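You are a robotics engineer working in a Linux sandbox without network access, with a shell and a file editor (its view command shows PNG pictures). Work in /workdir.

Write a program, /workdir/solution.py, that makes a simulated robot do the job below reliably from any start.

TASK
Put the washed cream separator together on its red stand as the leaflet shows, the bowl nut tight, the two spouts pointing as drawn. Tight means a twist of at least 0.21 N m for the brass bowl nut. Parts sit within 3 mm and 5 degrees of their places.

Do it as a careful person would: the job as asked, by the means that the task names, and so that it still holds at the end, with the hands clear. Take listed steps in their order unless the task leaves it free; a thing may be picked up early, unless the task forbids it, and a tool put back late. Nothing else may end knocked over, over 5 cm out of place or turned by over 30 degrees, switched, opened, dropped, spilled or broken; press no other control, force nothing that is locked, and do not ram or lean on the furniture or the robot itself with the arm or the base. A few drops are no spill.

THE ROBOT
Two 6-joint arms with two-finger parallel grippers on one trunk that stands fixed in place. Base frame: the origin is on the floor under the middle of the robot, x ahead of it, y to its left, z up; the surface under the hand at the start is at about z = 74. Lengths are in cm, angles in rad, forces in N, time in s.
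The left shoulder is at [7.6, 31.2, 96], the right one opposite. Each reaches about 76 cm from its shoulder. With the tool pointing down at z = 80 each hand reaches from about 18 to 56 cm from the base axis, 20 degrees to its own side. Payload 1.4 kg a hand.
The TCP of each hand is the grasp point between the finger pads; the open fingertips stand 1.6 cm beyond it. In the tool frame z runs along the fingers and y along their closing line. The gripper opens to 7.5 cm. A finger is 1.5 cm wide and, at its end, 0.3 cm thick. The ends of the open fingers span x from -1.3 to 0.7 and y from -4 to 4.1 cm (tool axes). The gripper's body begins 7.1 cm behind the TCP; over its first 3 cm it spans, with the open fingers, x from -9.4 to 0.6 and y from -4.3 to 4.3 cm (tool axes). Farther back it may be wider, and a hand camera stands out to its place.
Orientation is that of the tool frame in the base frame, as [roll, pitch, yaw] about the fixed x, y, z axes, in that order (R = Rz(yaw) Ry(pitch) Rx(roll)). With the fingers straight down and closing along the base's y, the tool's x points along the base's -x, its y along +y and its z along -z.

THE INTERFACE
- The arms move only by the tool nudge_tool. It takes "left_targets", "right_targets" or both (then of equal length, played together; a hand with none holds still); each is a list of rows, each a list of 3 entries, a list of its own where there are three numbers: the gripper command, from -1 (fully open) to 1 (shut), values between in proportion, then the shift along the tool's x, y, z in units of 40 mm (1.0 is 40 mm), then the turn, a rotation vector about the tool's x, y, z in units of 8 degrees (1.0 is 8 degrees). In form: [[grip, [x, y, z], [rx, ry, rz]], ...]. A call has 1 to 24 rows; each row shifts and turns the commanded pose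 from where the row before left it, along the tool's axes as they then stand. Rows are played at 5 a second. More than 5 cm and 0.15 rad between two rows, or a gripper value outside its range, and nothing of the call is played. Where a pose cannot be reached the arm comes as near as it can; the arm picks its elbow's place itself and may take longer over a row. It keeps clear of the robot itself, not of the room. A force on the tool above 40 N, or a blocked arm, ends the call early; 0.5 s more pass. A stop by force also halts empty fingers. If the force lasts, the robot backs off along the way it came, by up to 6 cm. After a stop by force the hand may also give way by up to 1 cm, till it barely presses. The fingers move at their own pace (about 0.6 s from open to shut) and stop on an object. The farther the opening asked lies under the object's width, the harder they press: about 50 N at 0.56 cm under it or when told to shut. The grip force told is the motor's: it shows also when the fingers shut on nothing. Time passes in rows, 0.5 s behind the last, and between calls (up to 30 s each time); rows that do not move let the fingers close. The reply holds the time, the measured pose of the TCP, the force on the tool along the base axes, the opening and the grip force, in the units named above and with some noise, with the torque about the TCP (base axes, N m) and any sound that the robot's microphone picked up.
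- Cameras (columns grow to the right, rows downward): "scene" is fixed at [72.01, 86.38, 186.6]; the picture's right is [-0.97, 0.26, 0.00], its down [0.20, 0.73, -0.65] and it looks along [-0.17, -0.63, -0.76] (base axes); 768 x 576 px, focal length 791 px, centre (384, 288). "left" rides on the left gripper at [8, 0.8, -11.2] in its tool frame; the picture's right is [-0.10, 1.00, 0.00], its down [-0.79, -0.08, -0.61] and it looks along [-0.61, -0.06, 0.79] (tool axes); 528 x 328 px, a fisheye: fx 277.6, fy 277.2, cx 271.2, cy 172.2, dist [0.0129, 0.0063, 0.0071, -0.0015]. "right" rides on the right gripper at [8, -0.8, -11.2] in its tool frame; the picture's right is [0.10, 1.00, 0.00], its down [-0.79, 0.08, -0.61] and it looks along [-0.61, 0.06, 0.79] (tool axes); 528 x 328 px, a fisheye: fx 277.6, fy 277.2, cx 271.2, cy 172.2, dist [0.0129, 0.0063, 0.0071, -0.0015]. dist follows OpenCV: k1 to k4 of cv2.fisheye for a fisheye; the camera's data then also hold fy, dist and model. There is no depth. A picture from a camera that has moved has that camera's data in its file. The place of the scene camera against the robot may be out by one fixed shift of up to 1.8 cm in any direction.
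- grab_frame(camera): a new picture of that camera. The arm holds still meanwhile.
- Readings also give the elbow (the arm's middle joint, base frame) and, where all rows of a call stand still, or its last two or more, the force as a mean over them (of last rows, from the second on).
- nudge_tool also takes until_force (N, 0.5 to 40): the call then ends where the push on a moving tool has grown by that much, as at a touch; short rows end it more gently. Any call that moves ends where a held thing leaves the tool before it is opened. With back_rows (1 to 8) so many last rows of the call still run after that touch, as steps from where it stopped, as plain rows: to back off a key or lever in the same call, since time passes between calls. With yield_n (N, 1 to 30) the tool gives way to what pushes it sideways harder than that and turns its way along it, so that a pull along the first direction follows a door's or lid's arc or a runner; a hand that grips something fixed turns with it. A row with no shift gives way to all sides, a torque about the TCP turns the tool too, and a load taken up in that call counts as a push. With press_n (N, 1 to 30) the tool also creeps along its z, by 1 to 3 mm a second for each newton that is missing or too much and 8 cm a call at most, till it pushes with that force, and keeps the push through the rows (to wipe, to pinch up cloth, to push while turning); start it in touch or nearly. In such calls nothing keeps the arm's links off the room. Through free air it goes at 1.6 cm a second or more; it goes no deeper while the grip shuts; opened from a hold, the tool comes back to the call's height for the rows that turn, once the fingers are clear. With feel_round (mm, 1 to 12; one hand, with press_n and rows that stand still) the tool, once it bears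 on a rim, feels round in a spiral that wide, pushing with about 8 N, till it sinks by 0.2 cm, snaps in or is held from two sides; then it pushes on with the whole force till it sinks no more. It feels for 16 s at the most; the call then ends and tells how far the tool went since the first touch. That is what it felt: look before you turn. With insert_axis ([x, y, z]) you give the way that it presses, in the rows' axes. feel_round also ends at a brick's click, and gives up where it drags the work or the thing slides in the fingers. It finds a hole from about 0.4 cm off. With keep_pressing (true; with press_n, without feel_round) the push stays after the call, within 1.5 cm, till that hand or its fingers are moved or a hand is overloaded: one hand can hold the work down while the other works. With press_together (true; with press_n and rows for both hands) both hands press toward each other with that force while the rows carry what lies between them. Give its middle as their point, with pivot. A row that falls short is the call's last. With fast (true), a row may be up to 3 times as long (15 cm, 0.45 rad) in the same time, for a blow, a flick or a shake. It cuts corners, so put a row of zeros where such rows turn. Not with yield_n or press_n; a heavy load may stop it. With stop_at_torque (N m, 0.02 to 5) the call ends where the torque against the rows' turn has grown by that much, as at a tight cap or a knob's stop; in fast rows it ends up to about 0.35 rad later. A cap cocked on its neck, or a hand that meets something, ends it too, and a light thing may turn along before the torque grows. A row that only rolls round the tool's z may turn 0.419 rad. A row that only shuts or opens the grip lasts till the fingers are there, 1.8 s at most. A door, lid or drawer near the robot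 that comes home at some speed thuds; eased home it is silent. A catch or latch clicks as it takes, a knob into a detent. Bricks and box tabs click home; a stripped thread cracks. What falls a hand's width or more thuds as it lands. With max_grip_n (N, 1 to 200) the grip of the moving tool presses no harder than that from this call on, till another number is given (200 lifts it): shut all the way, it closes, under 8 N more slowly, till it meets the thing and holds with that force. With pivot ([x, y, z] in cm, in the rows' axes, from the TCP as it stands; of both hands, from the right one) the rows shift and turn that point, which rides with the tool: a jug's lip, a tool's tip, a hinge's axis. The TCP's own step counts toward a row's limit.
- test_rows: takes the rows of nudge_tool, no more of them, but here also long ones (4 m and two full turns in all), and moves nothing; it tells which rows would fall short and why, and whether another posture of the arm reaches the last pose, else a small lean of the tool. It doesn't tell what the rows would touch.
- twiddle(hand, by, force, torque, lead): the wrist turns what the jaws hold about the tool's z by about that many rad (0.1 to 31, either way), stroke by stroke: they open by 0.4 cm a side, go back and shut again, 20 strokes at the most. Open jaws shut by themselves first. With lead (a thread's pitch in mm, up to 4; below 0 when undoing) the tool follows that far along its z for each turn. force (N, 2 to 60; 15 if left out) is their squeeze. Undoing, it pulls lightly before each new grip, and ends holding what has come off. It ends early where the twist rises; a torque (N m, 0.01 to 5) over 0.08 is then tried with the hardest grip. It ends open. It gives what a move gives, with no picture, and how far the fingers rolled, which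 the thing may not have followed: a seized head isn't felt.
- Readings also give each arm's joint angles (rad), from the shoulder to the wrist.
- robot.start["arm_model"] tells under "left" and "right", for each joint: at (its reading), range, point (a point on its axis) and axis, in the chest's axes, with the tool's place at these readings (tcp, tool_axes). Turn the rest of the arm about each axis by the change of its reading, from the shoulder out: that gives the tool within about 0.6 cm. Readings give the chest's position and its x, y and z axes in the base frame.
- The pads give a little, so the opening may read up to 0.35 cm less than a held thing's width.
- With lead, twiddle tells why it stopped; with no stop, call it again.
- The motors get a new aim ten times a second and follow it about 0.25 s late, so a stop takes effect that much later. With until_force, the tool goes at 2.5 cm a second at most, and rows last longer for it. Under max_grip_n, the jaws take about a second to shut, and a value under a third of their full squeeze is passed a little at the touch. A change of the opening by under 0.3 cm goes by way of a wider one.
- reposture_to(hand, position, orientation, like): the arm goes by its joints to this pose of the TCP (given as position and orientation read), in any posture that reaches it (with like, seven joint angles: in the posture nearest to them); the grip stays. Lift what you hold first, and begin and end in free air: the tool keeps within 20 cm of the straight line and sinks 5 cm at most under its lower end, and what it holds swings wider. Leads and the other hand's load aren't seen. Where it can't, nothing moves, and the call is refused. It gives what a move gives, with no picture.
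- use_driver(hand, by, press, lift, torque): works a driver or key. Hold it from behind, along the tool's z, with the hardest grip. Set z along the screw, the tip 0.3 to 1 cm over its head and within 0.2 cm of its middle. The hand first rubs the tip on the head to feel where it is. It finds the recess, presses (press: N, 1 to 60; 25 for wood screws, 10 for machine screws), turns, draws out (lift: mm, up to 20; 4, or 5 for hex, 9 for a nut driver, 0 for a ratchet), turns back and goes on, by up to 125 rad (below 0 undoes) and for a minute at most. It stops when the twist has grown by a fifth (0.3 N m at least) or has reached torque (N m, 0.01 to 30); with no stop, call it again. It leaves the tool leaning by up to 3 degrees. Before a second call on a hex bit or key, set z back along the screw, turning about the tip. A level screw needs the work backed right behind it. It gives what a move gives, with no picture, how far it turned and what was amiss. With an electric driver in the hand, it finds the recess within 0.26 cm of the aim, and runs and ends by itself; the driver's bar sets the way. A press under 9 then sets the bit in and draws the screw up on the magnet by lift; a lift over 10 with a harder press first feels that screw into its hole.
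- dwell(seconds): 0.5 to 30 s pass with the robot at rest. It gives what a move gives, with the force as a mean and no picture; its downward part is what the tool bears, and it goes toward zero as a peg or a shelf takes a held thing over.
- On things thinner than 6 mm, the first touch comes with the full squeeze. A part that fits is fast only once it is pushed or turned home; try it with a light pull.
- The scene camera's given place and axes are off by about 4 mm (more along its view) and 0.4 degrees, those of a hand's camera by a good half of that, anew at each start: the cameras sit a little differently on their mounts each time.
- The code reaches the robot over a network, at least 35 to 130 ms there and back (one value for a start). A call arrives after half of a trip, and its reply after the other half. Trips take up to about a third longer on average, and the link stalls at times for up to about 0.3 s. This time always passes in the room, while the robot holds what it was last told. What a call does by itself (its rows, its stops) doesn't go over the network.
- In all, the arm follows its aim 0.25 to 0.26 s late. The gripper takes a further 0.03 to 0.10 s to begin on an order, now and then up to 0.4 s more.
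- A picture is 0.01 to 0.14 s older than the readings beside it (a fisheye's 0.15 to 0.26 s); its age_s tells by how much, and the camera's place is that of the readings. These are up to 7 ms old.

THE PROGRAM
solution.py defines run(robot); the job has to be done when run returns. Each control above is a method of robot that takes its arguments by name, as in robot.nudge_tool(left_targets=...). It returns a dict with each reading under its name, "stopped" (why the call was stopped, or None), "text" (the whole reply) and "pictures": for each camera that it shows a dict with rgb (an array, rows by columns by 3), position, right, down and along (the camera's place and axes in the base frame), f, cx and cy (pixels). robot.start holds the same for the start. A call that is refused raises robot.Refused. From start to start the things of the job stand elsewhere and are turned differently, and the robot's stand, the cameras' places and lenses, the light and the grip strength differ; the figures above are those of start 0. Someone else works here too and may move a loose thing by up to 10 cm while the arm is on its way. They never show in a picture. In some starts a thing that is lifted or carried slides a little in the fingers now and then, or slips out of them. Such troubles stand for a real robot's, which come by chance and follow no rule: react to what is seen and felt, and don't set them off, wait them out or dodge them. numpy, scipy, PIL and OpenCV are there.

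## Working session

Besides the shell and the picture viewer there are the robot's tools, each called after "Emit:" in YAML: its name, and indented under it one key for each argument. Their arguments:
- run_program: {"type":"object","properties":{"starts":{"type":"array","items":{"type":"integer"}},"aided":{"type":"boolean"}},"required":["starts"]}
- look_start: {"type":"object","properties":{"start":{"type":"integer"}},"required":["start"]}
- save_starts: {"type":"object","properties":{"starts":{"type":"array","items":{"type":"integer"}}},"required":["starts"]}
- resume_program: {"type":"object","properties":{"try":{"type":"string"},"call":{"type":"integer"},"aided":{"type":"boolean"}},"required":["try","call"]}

Start 0 reads:
time_s: 0.0
left_position: [24.92, 47.65, 99.36]
left_orientation: [3.131, -0.002, -3.138]
left_wrist_force: [-0.4, 0.3, 0.4]
left_ft_torque: [-0.02, 0.0, 0.0]
left_width: 7.51
left_grip_force: 0.1
left_joint angles: [-0.644, 0.073, 0.0, 1.695, 1.368, 1.58, -0.641]
left_elbow: [9.17, 32.25, 122.16]
right_position: [26.08, -8.52, 102.22]
right_orientation: [-3.142, 0.006, -3.136]
right_wrist_force: [-0.1, -0.1, -0.3]
right_ft_torque: [-0.03, -0.01, -0.03]
right_width: 7.52
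right_grip_force: 0.1
right_joint angles: [0.723, 0.216, 0.0, 1.415, 1.506, 1.574, 0.719]
right_elbow: [11.53, -24.79, 121.83]
chest position: [0.02, 0.01, 96.02]
chest axes: [[1.0, 0.0, 0.0], [0.0, 1.0, 0.0], [0.0, 0.0, 1.0]]
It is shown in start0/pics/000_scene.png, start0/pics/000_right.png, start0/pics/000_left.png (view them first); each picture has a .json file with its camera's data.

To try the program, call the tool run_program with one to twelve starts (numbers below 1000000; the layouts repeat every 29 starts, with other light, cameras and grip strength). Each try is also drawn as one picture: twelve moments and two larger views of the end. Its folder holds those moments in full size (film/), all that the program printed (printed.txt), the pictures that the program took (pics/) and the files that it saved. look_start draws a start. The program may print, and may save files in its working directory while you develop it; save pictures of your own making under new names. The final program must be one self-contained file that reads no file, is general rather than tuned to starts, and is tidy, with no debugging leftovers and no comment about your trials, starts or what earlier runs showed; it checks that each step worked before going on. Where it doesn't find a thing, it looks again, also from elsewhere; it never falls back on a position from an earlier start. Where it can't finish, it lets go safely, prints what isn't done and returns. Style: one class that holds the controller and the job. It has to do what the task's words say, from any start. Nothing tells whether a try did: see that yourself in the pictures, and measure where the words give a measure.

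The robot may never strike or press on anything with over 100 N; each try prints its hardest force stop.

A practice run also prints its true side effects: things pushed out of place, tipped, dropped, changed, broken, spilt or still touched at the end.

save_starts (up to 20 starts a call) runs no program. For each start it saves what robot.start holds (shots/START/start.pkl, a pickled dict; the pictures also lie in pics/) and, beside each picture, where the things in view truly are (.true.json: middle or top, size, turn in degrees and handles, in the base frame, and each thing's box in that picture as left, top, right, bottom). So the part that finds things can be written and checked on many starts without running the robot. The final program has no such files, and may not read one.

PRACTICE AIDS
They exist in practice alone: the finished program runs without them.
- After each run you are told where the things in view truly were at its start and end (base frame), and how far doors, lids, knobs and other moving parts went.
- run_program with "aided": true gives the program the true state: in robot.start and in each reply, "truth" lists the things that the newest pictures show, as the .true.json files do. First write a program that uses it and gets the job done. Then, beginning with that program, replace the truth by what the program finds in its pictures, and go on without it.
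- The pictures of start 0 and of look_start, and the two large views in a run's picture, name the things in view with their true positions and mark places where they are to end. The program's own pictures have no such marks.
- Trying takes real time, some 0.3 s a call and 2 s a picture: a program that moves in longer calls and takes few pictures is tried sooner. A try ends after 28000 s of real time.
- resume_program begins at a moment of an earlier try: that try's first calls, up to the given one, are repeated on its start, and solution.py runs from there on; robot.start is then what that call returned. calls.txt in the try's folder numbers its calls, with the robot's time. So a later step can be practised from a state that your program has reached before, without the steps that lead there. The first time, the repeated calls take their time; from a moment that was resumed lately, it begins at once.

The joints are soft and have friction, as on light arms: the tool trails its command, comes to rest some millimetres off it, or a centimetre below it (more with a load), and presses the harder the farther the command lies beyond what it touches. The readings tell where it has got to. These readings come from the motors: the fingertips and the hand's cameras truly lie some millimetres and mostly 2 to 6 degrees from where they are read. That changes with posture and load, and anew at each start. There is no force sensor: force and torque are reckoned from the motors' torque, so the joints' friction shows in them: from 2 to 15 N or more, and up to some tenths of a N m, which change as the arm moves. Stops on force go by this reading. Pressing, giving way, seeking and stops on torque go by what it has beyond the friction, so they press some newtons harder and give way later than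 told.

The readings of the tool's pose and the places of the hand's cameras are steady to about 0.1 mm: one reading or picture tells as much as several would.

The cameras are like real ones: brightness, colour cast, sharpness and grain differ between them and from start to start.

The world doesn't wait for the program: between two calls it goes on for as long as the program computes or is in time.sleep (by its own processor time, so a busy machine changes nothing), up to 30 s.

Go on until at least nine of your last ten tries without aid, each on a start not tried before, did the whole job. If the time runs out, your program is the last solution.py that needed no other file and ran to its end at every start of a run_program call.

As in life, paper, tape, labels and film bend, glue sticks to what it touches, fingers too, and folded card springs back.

```bash
cd /workdir; ls -laR . | head -50; cat start0/pics/*.json; nproc; free -g; python3 -V; pip list 2>/dev/null
```

```text
.:
total 16
drwxr-xr-x  4 agent agent 4096 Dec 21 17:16 .
drwxr-xr-x 22 root  root  4096 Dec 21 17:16 ..
drwxr-xr-x  2 agent agent 4096 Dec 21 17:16 pics
drwxr-xr-x  3 agent agent 4096 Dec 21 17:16 start0

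./pics:
total 8
drwxr-xr-x 2 agent agent 4096 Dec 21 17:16 .
drwxr-xr-x 4 agent agent 4096 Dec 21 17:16 ..

./start0:
total 12
drwxr-xr-x 3 agent agent 4096 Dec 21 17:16 .
drwxr-xr-x 4 agent agent 4096 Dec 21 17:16 ..
drwxr-xr-x 2 agent agent 4096 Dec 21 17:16 pics

./start0/pics:
total 1088
drwxr-xr-x 2 agent agent   4096 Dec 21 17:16 .
drwxr-xr-x 3 agent agent   4096 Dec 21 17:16 ..
-rw-r--r-- 1 agent agent    270 Jan  1  1970 000_left.json
-rw-r--r-- 1 agent agent 249739 Jan  1  1970 000_left.png
-rw-r--r-- 1 agent agent    272 Jan  1  1970 000_right.json
-rw-r--r-- 1 agent agent 245233 Jan  1  1970 000_right.png
-rw-r--r-- 1 agent agent    194 Jan  1  1970 000_scene.json
-rw-r--r-- 1 agent agent 596357 Jan  1  1970 000_scene.png
{"position": [17.03, 48.31, 110.66], "right": [0.0937, 0.9956, 0.011], "down": [0.7891, -0.081, 0.6088], "along": [0.607, -0.0483, -0.7932], "f": 277.6, "cx": 271.2, "cy": 172.2, "fy": 277.2, "dist": [0.0129, 0.0063, 0.0071, -0.0015], "model": "fisheye", "age_s": 0.208}{"position": [18.04, -9.32, 113.35], "right": [-0.1021, 0.9948, 0.0003], "down": [0.7841, 0.0803, 0.6154], "along": [0.6122, 0.0632, -0.7882], "f": 277.6, "cx": 271.2, "cy": 172.2, "fy": 277.2, "dist": [0.0129, 0.0063, 0.0071, -0.0015], "model": "fisheye", "age_s": 0.184}{"position": [72.01, 86.38, 186.6], "right": [-0.9663, 0.2573, 0.0], "down": [0.1955, 0.7343, -0.6501], "along": [-0.1673, -0.6282, -0.7599], "f": 791.3, "cx": 384.0, "cy": 288.0, "age_s": 0.07}2
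               total        used        free      shared  buff/cache   available
Mem:               3           0           3           0           0           3
Swap:              0           0           0
Python 3.13.15
```

View /workdir/start0/pics/000_scene.png

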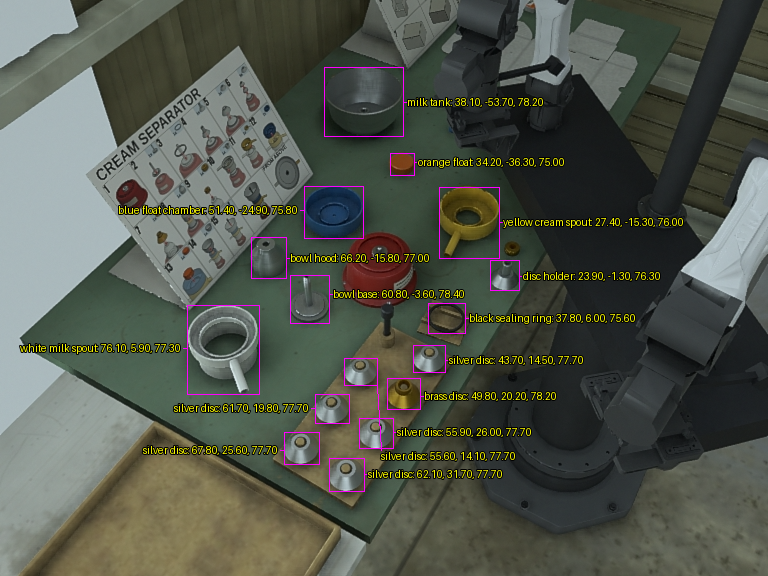

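View /workdir/start0/pics/000_right.png

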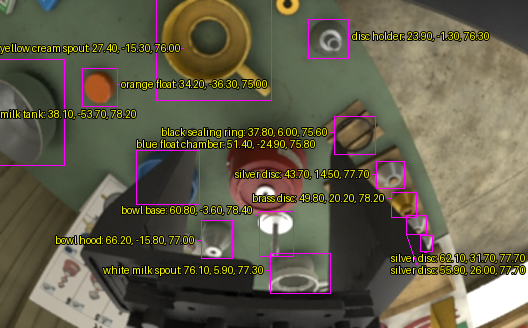

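View /workdir/start0/pics/000_left.png

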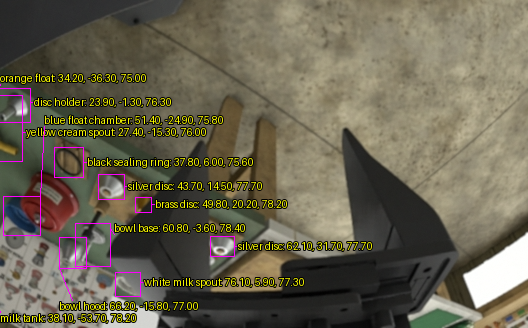

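Emit:
save_starts:
  starts: [0,1,2,3,4,5,6,7,8,9,10,11,12,13,14,15,16,17,18,19]

```text
shots/0: start.pkl, pics/000_scene.true.json, pics/000_right.true.json, pics/000_left.true.json
shots/1: start.pkl, pics/000_scene.true.json, pics/000_right.true.json, pics/000_left.true.json
shots/2: start.pkl, pics/000_scene.true.json, pics/000_right.true.json, pics/000_left.true.json
shots/3: start.pkl, pics/000_scene.true.json, pics/000_right.true.json, pics/000_left.true.json
shots/4: start.pkl, pics/000_scene.true.json, pics/000_right.true.json, pics/000_left.true.json
shots/5: start.pkl, pics/000_scene.true.json, pics/000_right.true.json, pics/000_left.true.json
shots/6: start.pkl, pics/000_scene.true.json, pics/000_right.true.json, pics/000_left.true.json
shots/7: start.pkl, pics/000_scene.true.json, pics/000_right.true.json, pics/000_left.true.json
shots/8: start.pkl, pics/000_scene.true.json, pics/000_right.true.json, pics/000_left.true.json
shots/9: start.pkl, pics/000_scene.true.json, pics/000_right.true.json, pics/000_left.true.json
shots/10: start.pkl, pics/000_scene.true.json, pics/000_right.true.json, pics/000_left.true.json
shots/11: start.pkl, pics/000_scene.true.json, pics/000_right.true.json, pics/000_left.true.json
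shots/12: start.pkl, pics/000_scene.true.json, pics/000_right.true.json, pics/000_left.true.json
shots/13: start.pkl, pics/000_scene.true.json, pics/000_right.true.json, pics/000_left.true.json
shots/14: start.pkl, pics/000_scene.true.json, pics/000_right.true.json, pics/000_left.true.json
shots/15: start.pkl, pics/000_scene.true.json, pics/000_right.true.json, pics/000_left.true.json
shots/16: start.pkl, pics/000_scene.true.json, pics/000_right.true.json, pics/000_left.true.json
shots/17: start.pkl, pics/000_scene.true.json, pics/000_right.true.json, pics/000_left.true.json
shots/18: start.pkl, pics/000_scene.true.json, pics/000_right.true.json, pics/000_left.true.json
shots/19: start.pkl, pics/000_scene.true.json, pics/000_right.true.json, pics/000_left.true.json
```

```bash
cd /workdir; ls -R shots | head -40; ls pics; python3 -c "
import numpy, scipy, cv2, PIL; print(numpy.__version__, scipy.__version__, cv2.__version__, PIL.__version__)"; python3 -c "help('modules')" 2>/dev/null | head -120; which gcc g++ cc
```

```text
shots:
0
1
10
11
12
13
14
15
16
17
18
19
2
3
4
5
6
7
8
9

shots/0:
pics
start.pkl

shots/0/pics:
000_left.json
000_left.png
000_left.true.json
000_right.json
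000_right.png
000_right.true.json
000_scene.json
000_scene.png
000_scene.true.json

shots/1:
pics
start.pkl
2.3.5 1.16.1 4.12.0 12.3.0

Please wait a moment while I gather a list of all available modules...

OpenGL              _stat               fcntl               readline
PIL                 _statistics         filecmp             reprlib
__future__          _string             fileinput           resource
__hello__           _strptime           fnmatch             rlcompleter
__phello__          _struct             fractions           robot_link
_abc                _suggestions        fsspec              runpy
_aix_support        _symtable           ftplib              sched
_android_support    _sysconfig          functools           scipy
_apple_support      _sysconfigdata__linux_x86_64-linux-gnu gc                  secrets
_ast                _testbuffer         genericpath         select
_asyncio            _testcapi           getopt              selectors
_bisect             _testclinic         getpass             shelve
_blake2             _testclinic_limited gettext             shlex
_bz2                _testexternalinspection glfw                shutil
_codecs             _testimportmultiple glob                signal
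_codecs_cn          _testinternalcapi   graphlib            site
_codecs_hk          _testlimitedcapi    grp                 smtplib
_codecs_iso2022     _testmultiphase     gzip                socket
_codecs_jp          _testsinglephase    hashlib             socketserver
_codecs_kr          _thread             heapq               sqlite3
_codecs_tw          _threading_local    hmac                sre_compile
_collections        _tokenize           html                sre_constants
_collections_abc    _tracemalloc        http                sre_parse
_colorize           _typing             idlelib             ssl
_compat_pickle      _uuid               imaplib             stat
_compression        _warnings           importlib           statistics
_contextvars        _weakref            importlib_resources string
_csv                _weakrefset         inspect             stringprep
_ctypes             _xxtestfuzz         io                  struct
_ctypes_test        _zoneinfo           ipaddress           subprocess
_curses             abc                 itertools           symtable
_curses_panel       absl                json                sys
_datetime           antigravity         keyword             sysconfig
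_dbm                argparse            linecache           syslog
_decimal            array               locale              tabnanny
_elementtree        ast                 logging             tarfile
_functools          asyncio             lzma                tempfile
_gdbm               atexit              mailbox             termios
_hashlib            base64              marshal             test
_heapq              bdb                 math                textwrap
_imp                binascii            mimetypes           this
_interpchannels     bisect              mmap                threading
_interpqueues       builtins            modulefinder        time
_interpreters       bz2                 mujoco              timeit
_io                 cProfile            multiprocessing     tkinter
_ios_support        calendar            netrc               token
_json               cmath               ntpath              tokenize
_locale             cmd                 nturl2path          tomllib
_lsprof             code                numbers             trace
_lzma               codecs              numpy               traceback
_markupbase         codeop              opcode              tracemalloc
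_md5                collections         operator            tty
_multibytecodec     colorsys            optparse            turtle
_multiprocessing    compileall          os                  turtledemo
_opcode             concurrent          pathlib             types
_opcode_metadata    configparser        pdb                 typing
_operator           contextlib          pickle              typing_extensions
_osx_support        contextvars         pickletools         unicodedata
_pickle             copy                pkgutil             unittest
_posixshmem         copyreg             platform            urllib
_posixsubprocess    csv                 plistlib            uuid
_py_abc             ctypes              poplib              venv
_pydatetime         curses              posix               warnings
_pydecimal          cv2                 posixpath           wave
_pyio               dataclasses         pprint              weakref
_pylong             datetime            profile             webbrowser
_pyrepl             dbm                 pstats              wsgiref
_queue              decimal             pty                 xml
_random             difflib             pwd                 xmlrpc
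_sha1               dis                 py_compile          xxlimited
_sha2               doctest             pyclbr              xxlimited_35
_sha3               email               pydoc               xxsubtype
_signal             encodings           pydoc_data          zipapp
_sitebuiltins       ensurepip           pyexpat             zipfile
_socket             enum                queue               zipimport
_sqlite3            errno               quopri              zipp
_sre                etils               random              zlib
_ssl                faulthandler        re                  zoneinfo

Enter any module name to get more help.  Or, type "modules spam" to search
for modules whose name or summary contain the string "spam".
which: no gcc in (/usr/local/sbin:/usr/local/bin:/usr/sbin:/usr/bin:/sbin:/bin)
which: no g++ in (/usr/local/sbin:/usr/local/bin:/usr/sbin:/usr/bin:/sbin:/bin)
which: no cc in (/usr/local/sbin:/usr/local/bin:/usr/sbin:/usr/bin:/sbin:/bin)
```

```bash
cd /workdir; cat shots/0/pics/000_scene.true.json; echo; cat shots/1/pics/000_scene.true.json; echo; python3 -c "
import pickle
d=pickle.load(open('shots/0/start.pkl','rb'))
for k,v in d.items():
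    if k=='pictures':
        for c,p in v.items(): print(c,{a:(b if a!='rgb' else b.shape) for a,b in p.items()})
    else: print(k,repr(v))
"
```

```text
{"time_s": 0.0, "things": [{"name": "bowl base", "centre": [60.8, -3.6, 78.4], "size": [7.0, 7.0, 8.8], "yaw": -39.0, "tilt": 0, "foot_top_z": [74.0, 82.8], "box": [290, 275, 329, 323]}, {"name": "black sealing ring", "centre": [37.8, 6.0, 75.6], "size": [6.6, 6.6, 0.5], "yaw": -128.0, "tilt": 0, "foot_top_z": [75.4, 75.9], "box": [428, 303, 465, 333]}, {"name": "disc holder", "centre": [23.9, -1.3, 76.3], "size": [5.4, 5.4, 4.6], "yaw": -116.0, "tilt": 0, "foot_top_z": [74.0, 78.6], "box": [490, 260, 519, 290]}, {"name": "silver disc", "centre": [62.1, 31.7, 77.7], "size": [5.4, 5.4, 1.8], "yaw": -137.0, "tilt": 0, "foot_top_z": [76.8, 78.6], "box": [329, 458, 364, 491]}, {"name": "silver disc", "centre": [55.9, 26.0, 77.7], "size": [5.4, 5.4, 1.8], "yaw": -137.0, "tilt": 0, "foot_top_z": [76.8, 78.6], "box": [359, 418, 393, 448]}, {"name": "silver disc", "centre": [43.7, 14.5, 77.7], "size": [5.4, 5.4, 1.8], "yaw": -137.0, "tilt": 0, "foot_top_z": [76.8, 78.6], "box": [413, 345, 445, 372]}, {"name": "silver disc", "centre": [67.8, 25.6, 77.7], "size": [5.4, 5.4, 1.8], "yaw": -137.0, "tilt": 0, "foot_top_z": [76.8, 78.6], "box": [284, 432, 319, 464]}, {"name": "silver disc", "centre": [61.7, 19.8, 77.7], "size": [5.4, 5.4, 1.8], "yaw": -137.0, "tilt": 0, "foot_top_z": [76.8, 78.6], "box": [315, 394, 349, 423]}, {"name": "silver disc", "centre": [55.6, 14.1, 77.7], "size": [5.4, 5.4, 1.8], "yaw": -137.0, "tilt": 0, "foot_top_z": [76.8, 78.6], "box": [344, 358, 377, 385]}, {"name": "brass disc", "centre": [49.8, 20.2, 78.2], "size": [5.4, 5.4, 2.8], "yaw": -137.0, "tilt": 0, "foot_top_z": [76.8, 79.6], "box": [387, 378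, 420, 409]}, {"name": "bowl hood", "centre": [66.2, -15.8, 77.0], "size": [6.4, 6.4, 6.0], "yaw": -55.0, "tilt": 0, "foot_top_z": [74.0, 80.0], "box": [251, 237, 286, 278]}, {"name": "white milk spout", "centre": [76.1, 5.9, 77.3], "size": [17.3, 11.6, 6.6], "yaw": 99.0, "tilt": 0, "foot_top_z": [74.0, 80.6], "box": [187, 305, 259, 394]}, {"name": "yellow cream spout", "centre": [27.4, -15.3, 76.0], "size": [17.3, 11.6, 4.0], "yaw": 51.0, "tilt": 0, "foot_top_z": [74.0, 78.0], "box": [439, 187, 499, 258]}, {"name": "blue float chamber", "centre": [51.4, -24.9, 75.8], "size": [11.6, 11.6, 3.6], "yaw": 50.0, "tilt": 0, "foot_top_z": [74.0, 77.6], "box": [304, 186, 363, 238]}, {"name": "orange float", "centre": [34.2, -36.3, 75.0], "size": [5.2, 5.2, 2.0], "yaw": 149.0, "tilt": 0, "foot_top_z": [74.0, 76.0], "box": [390, 153, 414, 175]}, {"name": "milk tank", "centre": [38.1, -53.7, 78.2], "size": [17.0, 17.0, 8.5], "yaw": -45.0, "tilt": 0, "foot_top_z": [74.0, 82.5], "box": [324, 67, 403, 136]}]}
{"time_s": 0.0, "things": [{"name": "bowl base", "centre": [52.8, 20.6, 78.4], "size": [7.0, 7.0, 8.8], "yaw": -69.0, "tilt": 0, "foot_top_z": [74.0, 82.8], "box": [398, 181, 433, 224]}, {"name": "black sealing ring", "centre": [34.7, 3.7, 75.6], "size": [6.6, 6.6, 0.5], "yaw": -95.0, "tilt": 0, "foot_top_z": [75.4, 75.9], "box": [351, 287, 387, 318]}, {"name": "disc holder", "centre": [36.7, -8.0, 76.3], "size": [5.4, 5.4, 4.6], "yaw": -74.0, "tilt": 0, "foot_top_z": [74.0, 78.6], "box": [392, 336, 421, 352]}, {"name": "silver disc", "centre": [30.1, 38.8, 77.7], "size": [5.4, 5.4, 1.8], "yaw": -81.0, "tilt": 0, "foot_top_z": [76.8, 78.6], "box": [264, 166, 290, 187]}, {"name": "silver disc", "centre": [31.4, 30.5, 77.7], "size": [5.4, 5.4, 1.8], "yaw": -81.0, "tilt": 0, "foot_top_z":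 [76.8, 78.6], "box": [284, 192, 311, 214]}, {"name": "silver disc", "centre": [34.0, 13.9, 77.7], "size": [5.4, 5.4, 1.8], "yaw": -81.0, "tilt": 0, "foot_top_z": [76.8, 78.6], "box": [329, 248, 357, 272]}, {"name": "silver disc", "centre": [38.4, 40.1, 77.7], "size": [5.4, 5.4, 1.8], "yaw": -81.0, "tilt": 0, "foot_top_z": [76.8, 78.6], "box": [299, 148, 325, 169]}, {"name": "silver disc", "centre": [39.7, 31.8, 77.7], "size": [5.4, 5.4, 1.8], "yaw": -81.0, "tilt": 0, "foot_top_z": [76.8, 78.6], "box": [320, 174, 347, 195]}, {"name": "silver disc", "centre": [41.0, 23.5, 77.7], "size": [5.4, 5.4, 1.8], "yaw": -81.0, "tilt": 0, "foot_top_z": [76.8, 78.6], "box": [342, 200, 369, 223]}, {"name": "brass disc", "centre": [32.7, 22.2, 78.2], "size": [5.4, 5.4, 2.8], "yaw": -81.0, "tilt": 0, "foot_top_z": [76.8, 79.6], "box": [306, 217, 334, 242]}, {"name": "bowl hood", "centre": [65.1, 17.1, 77.0], "size": [6.4, 6.4, 6.0], "yaw": 23.0, "tilt": 0, "foot_top_z": [74.0, 80.0], "box": [461, 177, 494, 215]}, {"name": "white milk spout", "centre": [62.0, 37.0, 77.3], "size": [17.3, 11.6, 6.6], "yaw": -15.0, "tilt": 0, "foot_top_z": [74.0, 80.6], "box": [379, 103, 461, 162]}, {"name": "yellow cream spout", "centre": [35.0, -27.2, 76.0], "size": [17.3, 11.6, 4.0], "yaw": 85.0, "tilt": 0, "foot_top_z": [74.0, 78.0], "box": [420, 410, 483, 495]}, {"name": "blue float chamber", "centre": [64.1, 3.0, 75.8], "size": [11.6, 11.6, 3.6], "yaw": 9.0, "tilt": 0, "foot_top_z": [74.0, 77.6], "box": [478, 220, 540, 277]}, {"name": "orange float", "centre": [50.0, -11.3, 75.0], "size": [5.2, 5.2, 2.0], "yaw": -92.0, "tilt": 0, "foot_top_z": [74.0, 76.0], "box": [466, 322, 495, 349]}, {"name": "milk tank", "centre": [57.6, -27.8, 78.2], "size": [17.0, 17.0, 8.5], "yaw": -55.0, "tilt": 0, "foot_top_z":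 [74.0, 82.5], "box": [534, 331, 626, 432]}]}
stopped None
text 'time_s: 0.0\nleft_position: [24.92, 47.65, 99.36]\nleft_orientation: [3.131, -0.002, -3.138]\nleft_wrist_force: [-0.4, 0.3, 0.4]\nleft_ft_torque: [-0.02, 0.0, 0.0]\nleft_width: 7.51\nleft_grip_force: 0.1\nleft_joint angles: [-0.644, 0.073, 0.0, 1.695, 1.368, 1.58, -0.641]\nleft_elbow: [9.17, 32.25, 122.16]\nright_position: [26.08, -8.52, 102.22]\nright_orientation: [-3.142, 0.006, -3.136]\nright_wrist_force: [-0.1, -0.1, -0.3]\nright_ft_torque: [-0.03, -0.01, -0.03]\nright_width: 7.52\nright_grip_force: 0.1\nright_joint angles: [0.723, 0.216, 0.0, 1.415, 1.506, 1.574, 0.719]\nright_elbow: [11.53, -24.79, 121.83]\nchest position: [0.02, 0.01, 96.02]\nchest axes: [[1.0, 0.0, 0.0], [0.0, 1.0, 0.0], [0.0, 0.0, 1.0]]'
time_s 0.0
left_position [24.92, 47.65, 99.36]
left_orientation [3.131, -0.002, -3.138]
left_wrist_force [-0.4, 0.3, 0.4]
left_ft_torque [-0.02, 0.0, 0.0]
left_width 7.51
left_grip_force 0.1
left_joint angles [-0.644, 0.073, 0.0, 1.695, 1.368, 1.58, -0.641]
left_elbow [9.17, 32.25, 122.16]
right_position [26.08, -8.52, 102.22]
right_orientation [-3.142, 0.006, -3.136]
right_wrist_force [-0.1, -0.1, -0.3]
right_ft_torque [-0.03, -0.01, -0.03]
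right_width 7.52
right_grip_force 0.1
right_joint angles [0.723, 0.216, 0.0, 1.415, 1.506, 1.574, 0.719]
right_elbow [11.53, -24.79, 121.83]
chest position [0.02, 0.01, 96.02]
chest axes [[1.0, 0.0, 0.0], [0.0, 1.0, 0.0], [0.0, 0.0, 1.0]]
scene {'position': array([ 72.01,  86.38, 186.6 ]), 'right': array([-0.9663,  0.2573,  0.    ]), 'down': array([ 0.1955,  0.7343, -0.6501]), 'along': array([-0.1673, -0.6282, -0.7599]), 'f': 791.3, 'cx': 384.0, 'cy': 288.0, 'age_s': 0.07, 'rgb': (576, 768, 3)}
right {'position': array([ 18.04,  -9.32, 113.35]), 'right': array([-1.021e-01,  9.948e-01,  3.000e-04]), 'down': array([0.7841, 0.0803, 0.6154]), 'along': array([ 0.6122,  0.0632, -0.7882]), 'f': 277.6, 'cx': 271.2, 'cy': 172.2, 'fy': 277.2, 'dist': array([ 0.0129,  0.0063,  0.0071, -0.0015]), 'model': 'fisheye', 'age_s': 0.184, 'rgb': (328, 528, 3)}
left {'position': array([ 17.03,  48.31, 110.66]), 'right': array([0.0937, 0.9956, 0.011 ]), 'down': array([ 0.7891, -0.081 ,  0.6088]), 'along': array([ 0.607 , -0.0483, -0.7932]), 'f': 277.6, 'cx': 271.2, 'cy': 172.2, 'fy': 277.2, 'dist': array([ 0.0129,  0.0063,  0.0071, -0.0015]), 'model': 'fisheye', 'age_s': 0.208, 'rgb': (328, 528, 3)}
arm_model {'left': {'at': [-0.64385, 0.07365, 0.0, 1.69506, 1.36799, 1.5797, -0.63984], 'range': [[-2.58309, 3.01942], [-1.53589, 2.05949], [0.0, 0.0], [0.03491, 3.05433], [-1.53589, 1.53589], [0.03491, 3.10669], [-2.05949, 2.05949]], 'point': [[6.0, 30.0, -4.09], [7.6, 31.2, 0.0], [7.6, 31.2, 0.0], [9.15, 32.36, 26.33], [29.31, 47.49, 27.39], [32.49, 49.89, 20.01], [29.33, 47.55, 16.46]], 'axis': [[0.0, 0.0, -1.0], [-0.6003, 0.7997, 0.0], [0.0, 0.0, 0.0], [-0.6003, 0.7997, 0.0], [-0.6003, 0.7997, 0.0], [0.7997, 0.6003, 0.0048], [0.0015, -0.01, 1.0]], 'slides': [False, False, False, False, False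, False, False], 'tcp': [24.91, 47.66, 3.37], 'tool_axes': [[-1.0, -0.0041, 0.0014], [-0.004, 0.9999, 0.01], [-0.0015, 0.01, -1.0]]}, 'right': {'at': [0.72326, 0.21625, 0.0, 1.41564, 1.5057, 1.57516, 0.71855], 'range': [[-2.58309, 3.01942], [-1.53589, 2.05949], [0.0, 0.0], [0.03491, 3.05433], [-1.53589, 1.53589], [0.03491, 3.10669], [-2.05949, 2.05949]], 'point': [[6.0, -30.0, -4.09], [7.5, -28.67, 0.0], [7.5, -28.67, 0.0], [11.74, -24.92, 25.78], [30.35, -8.5, 30.28], [33.34, -5.86, 22.89], [30.4, -8.48, 19.35]], 'axis': [[0.0, 0.0, 1.0], [-0.6619, 0.7496, 0.0], [0.0, 0.0, 0.0], [-0.6619, 0.7496, 0.0], [-0.6619, 0.7496, 0.0], [-0.7496, -0.6619, -0.004], [0.0058, -0.0006, -1.0]], 'slides': [False, False, False, False, False, False, False], 'tcp': [26.07, -8.51, 6.22], 'tool_axes': [[-1.0, -0.0047, -0.0058], [-0.0047, 1.0, -0.0006], [0.0058, -0.0006, -1.0]]}}
```

Emit:
save_starts:
  starts: [20,21,22,23,24,25,26,27,28,29,30,31,32,33,34,35,36,37,38,39]

```text
shots/20: start.pkl, pics/000_scene.true.json, pics/000_right.true.json, pics/000_left.true.json
shots/21: start.pkl, pics/000_scene.true.json, pics/000_right.true.json, pics/000_left.true.json
shots/22: start.pkl, pics/000_scene.true.json, pics/000_right.true.json, pics/000_left.true.json
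shots/23: start.pkl, pics/000_scene.true.json, pics/000_right.true.json, pics/000_left.true.json
shots/24: start.pkl, pics/000_scene.true.json, pics/000_right.true.json, pics/000_left.true.json
shots/25: start.pkl, pics/000_scene.true.json, pics/000_right.true.json, pics/000_left.true.json
shots/26: start.pkl, pics/000_scene.true.json, pics/000_right.true.json, pics/000_left.true.json
shots/27: start.pkl, pics/000_scene.true.json, pics/000_right.true.json, pics/000_left.true.json
shots/28: start.pkl, pics/000_scene.true.json, pics/000_right.true.json, pics/000_left.true.json
shots/29: start.pkl, pics/000_scene.true.json, pics/000_right.true.json, pics/000_left.true.json
shots/30: start.pkl, pics/000_scene.true.json, pics/000_right.true.json, pics/000_left.true.json
shots/31: start.pkl, pics/000_scene.true.json, pics/000_right.true.json, pics/000_left.true.json
shots/32: start.pkl, pics/000_scene.true.json, pics/000_right.true.json, pics/000_left.true.json
shots/33: start.pkl, pics/000_scene.true.json, pics/000_right.true.json, pics/000_left.true.json
shots/34: start.pkl, pics/000_scene.true.json, pics/000_right.true.json, pics/000_left.true.json
shots/35: start.pkl, pics/000_scene.true.json, pics/000_right.true.json, pics/000_left.true.json
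shots/36: start.pkl, pics/000_scene.true.json, pics/000_right.true.json, pics/000_left.true.json
shots/37: start.pkl, pics/000_scene.true.json, pics/000_right.true.json, pics/000_left.true.json
shots/38: start.pkl, pics/000_scene.true.json, pics/000_right.true.json, pics/000_left.true.json
shots/39: start.pkl, pics/000_scene.true.json, pics/000_right.true.json, pics/000_left.true.json
```

View /workdir/shots/0/pics/000_scene.png

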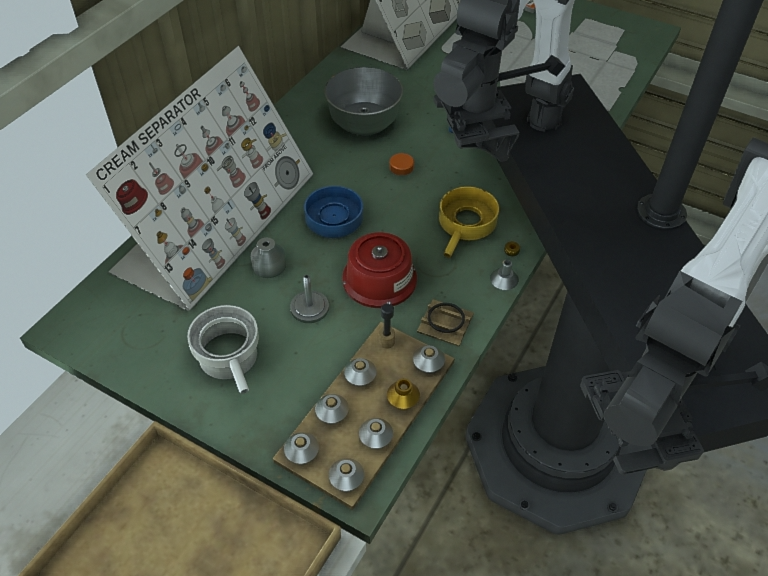

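```bash
cd /workdir; mkdir -p v; python3 -c "
import cv2, numpy as np
for k in range(0,30,6):
    ims=[]
    for s in range(k,k+6):
        im=cv2.imread(f'shots/{s}/pics/000_scene.png'); cv2.putText(im,str(s),(10,40),0,1.3,(0,0,255),3); ims.append(im)
    cv2.imwrite(f'v/sheet{k}.jpg',np.vstack([np.hstack(ims[i:i+2]) for i in (0,2,4)]),[1,92])
"
```

```text
(no output)
```

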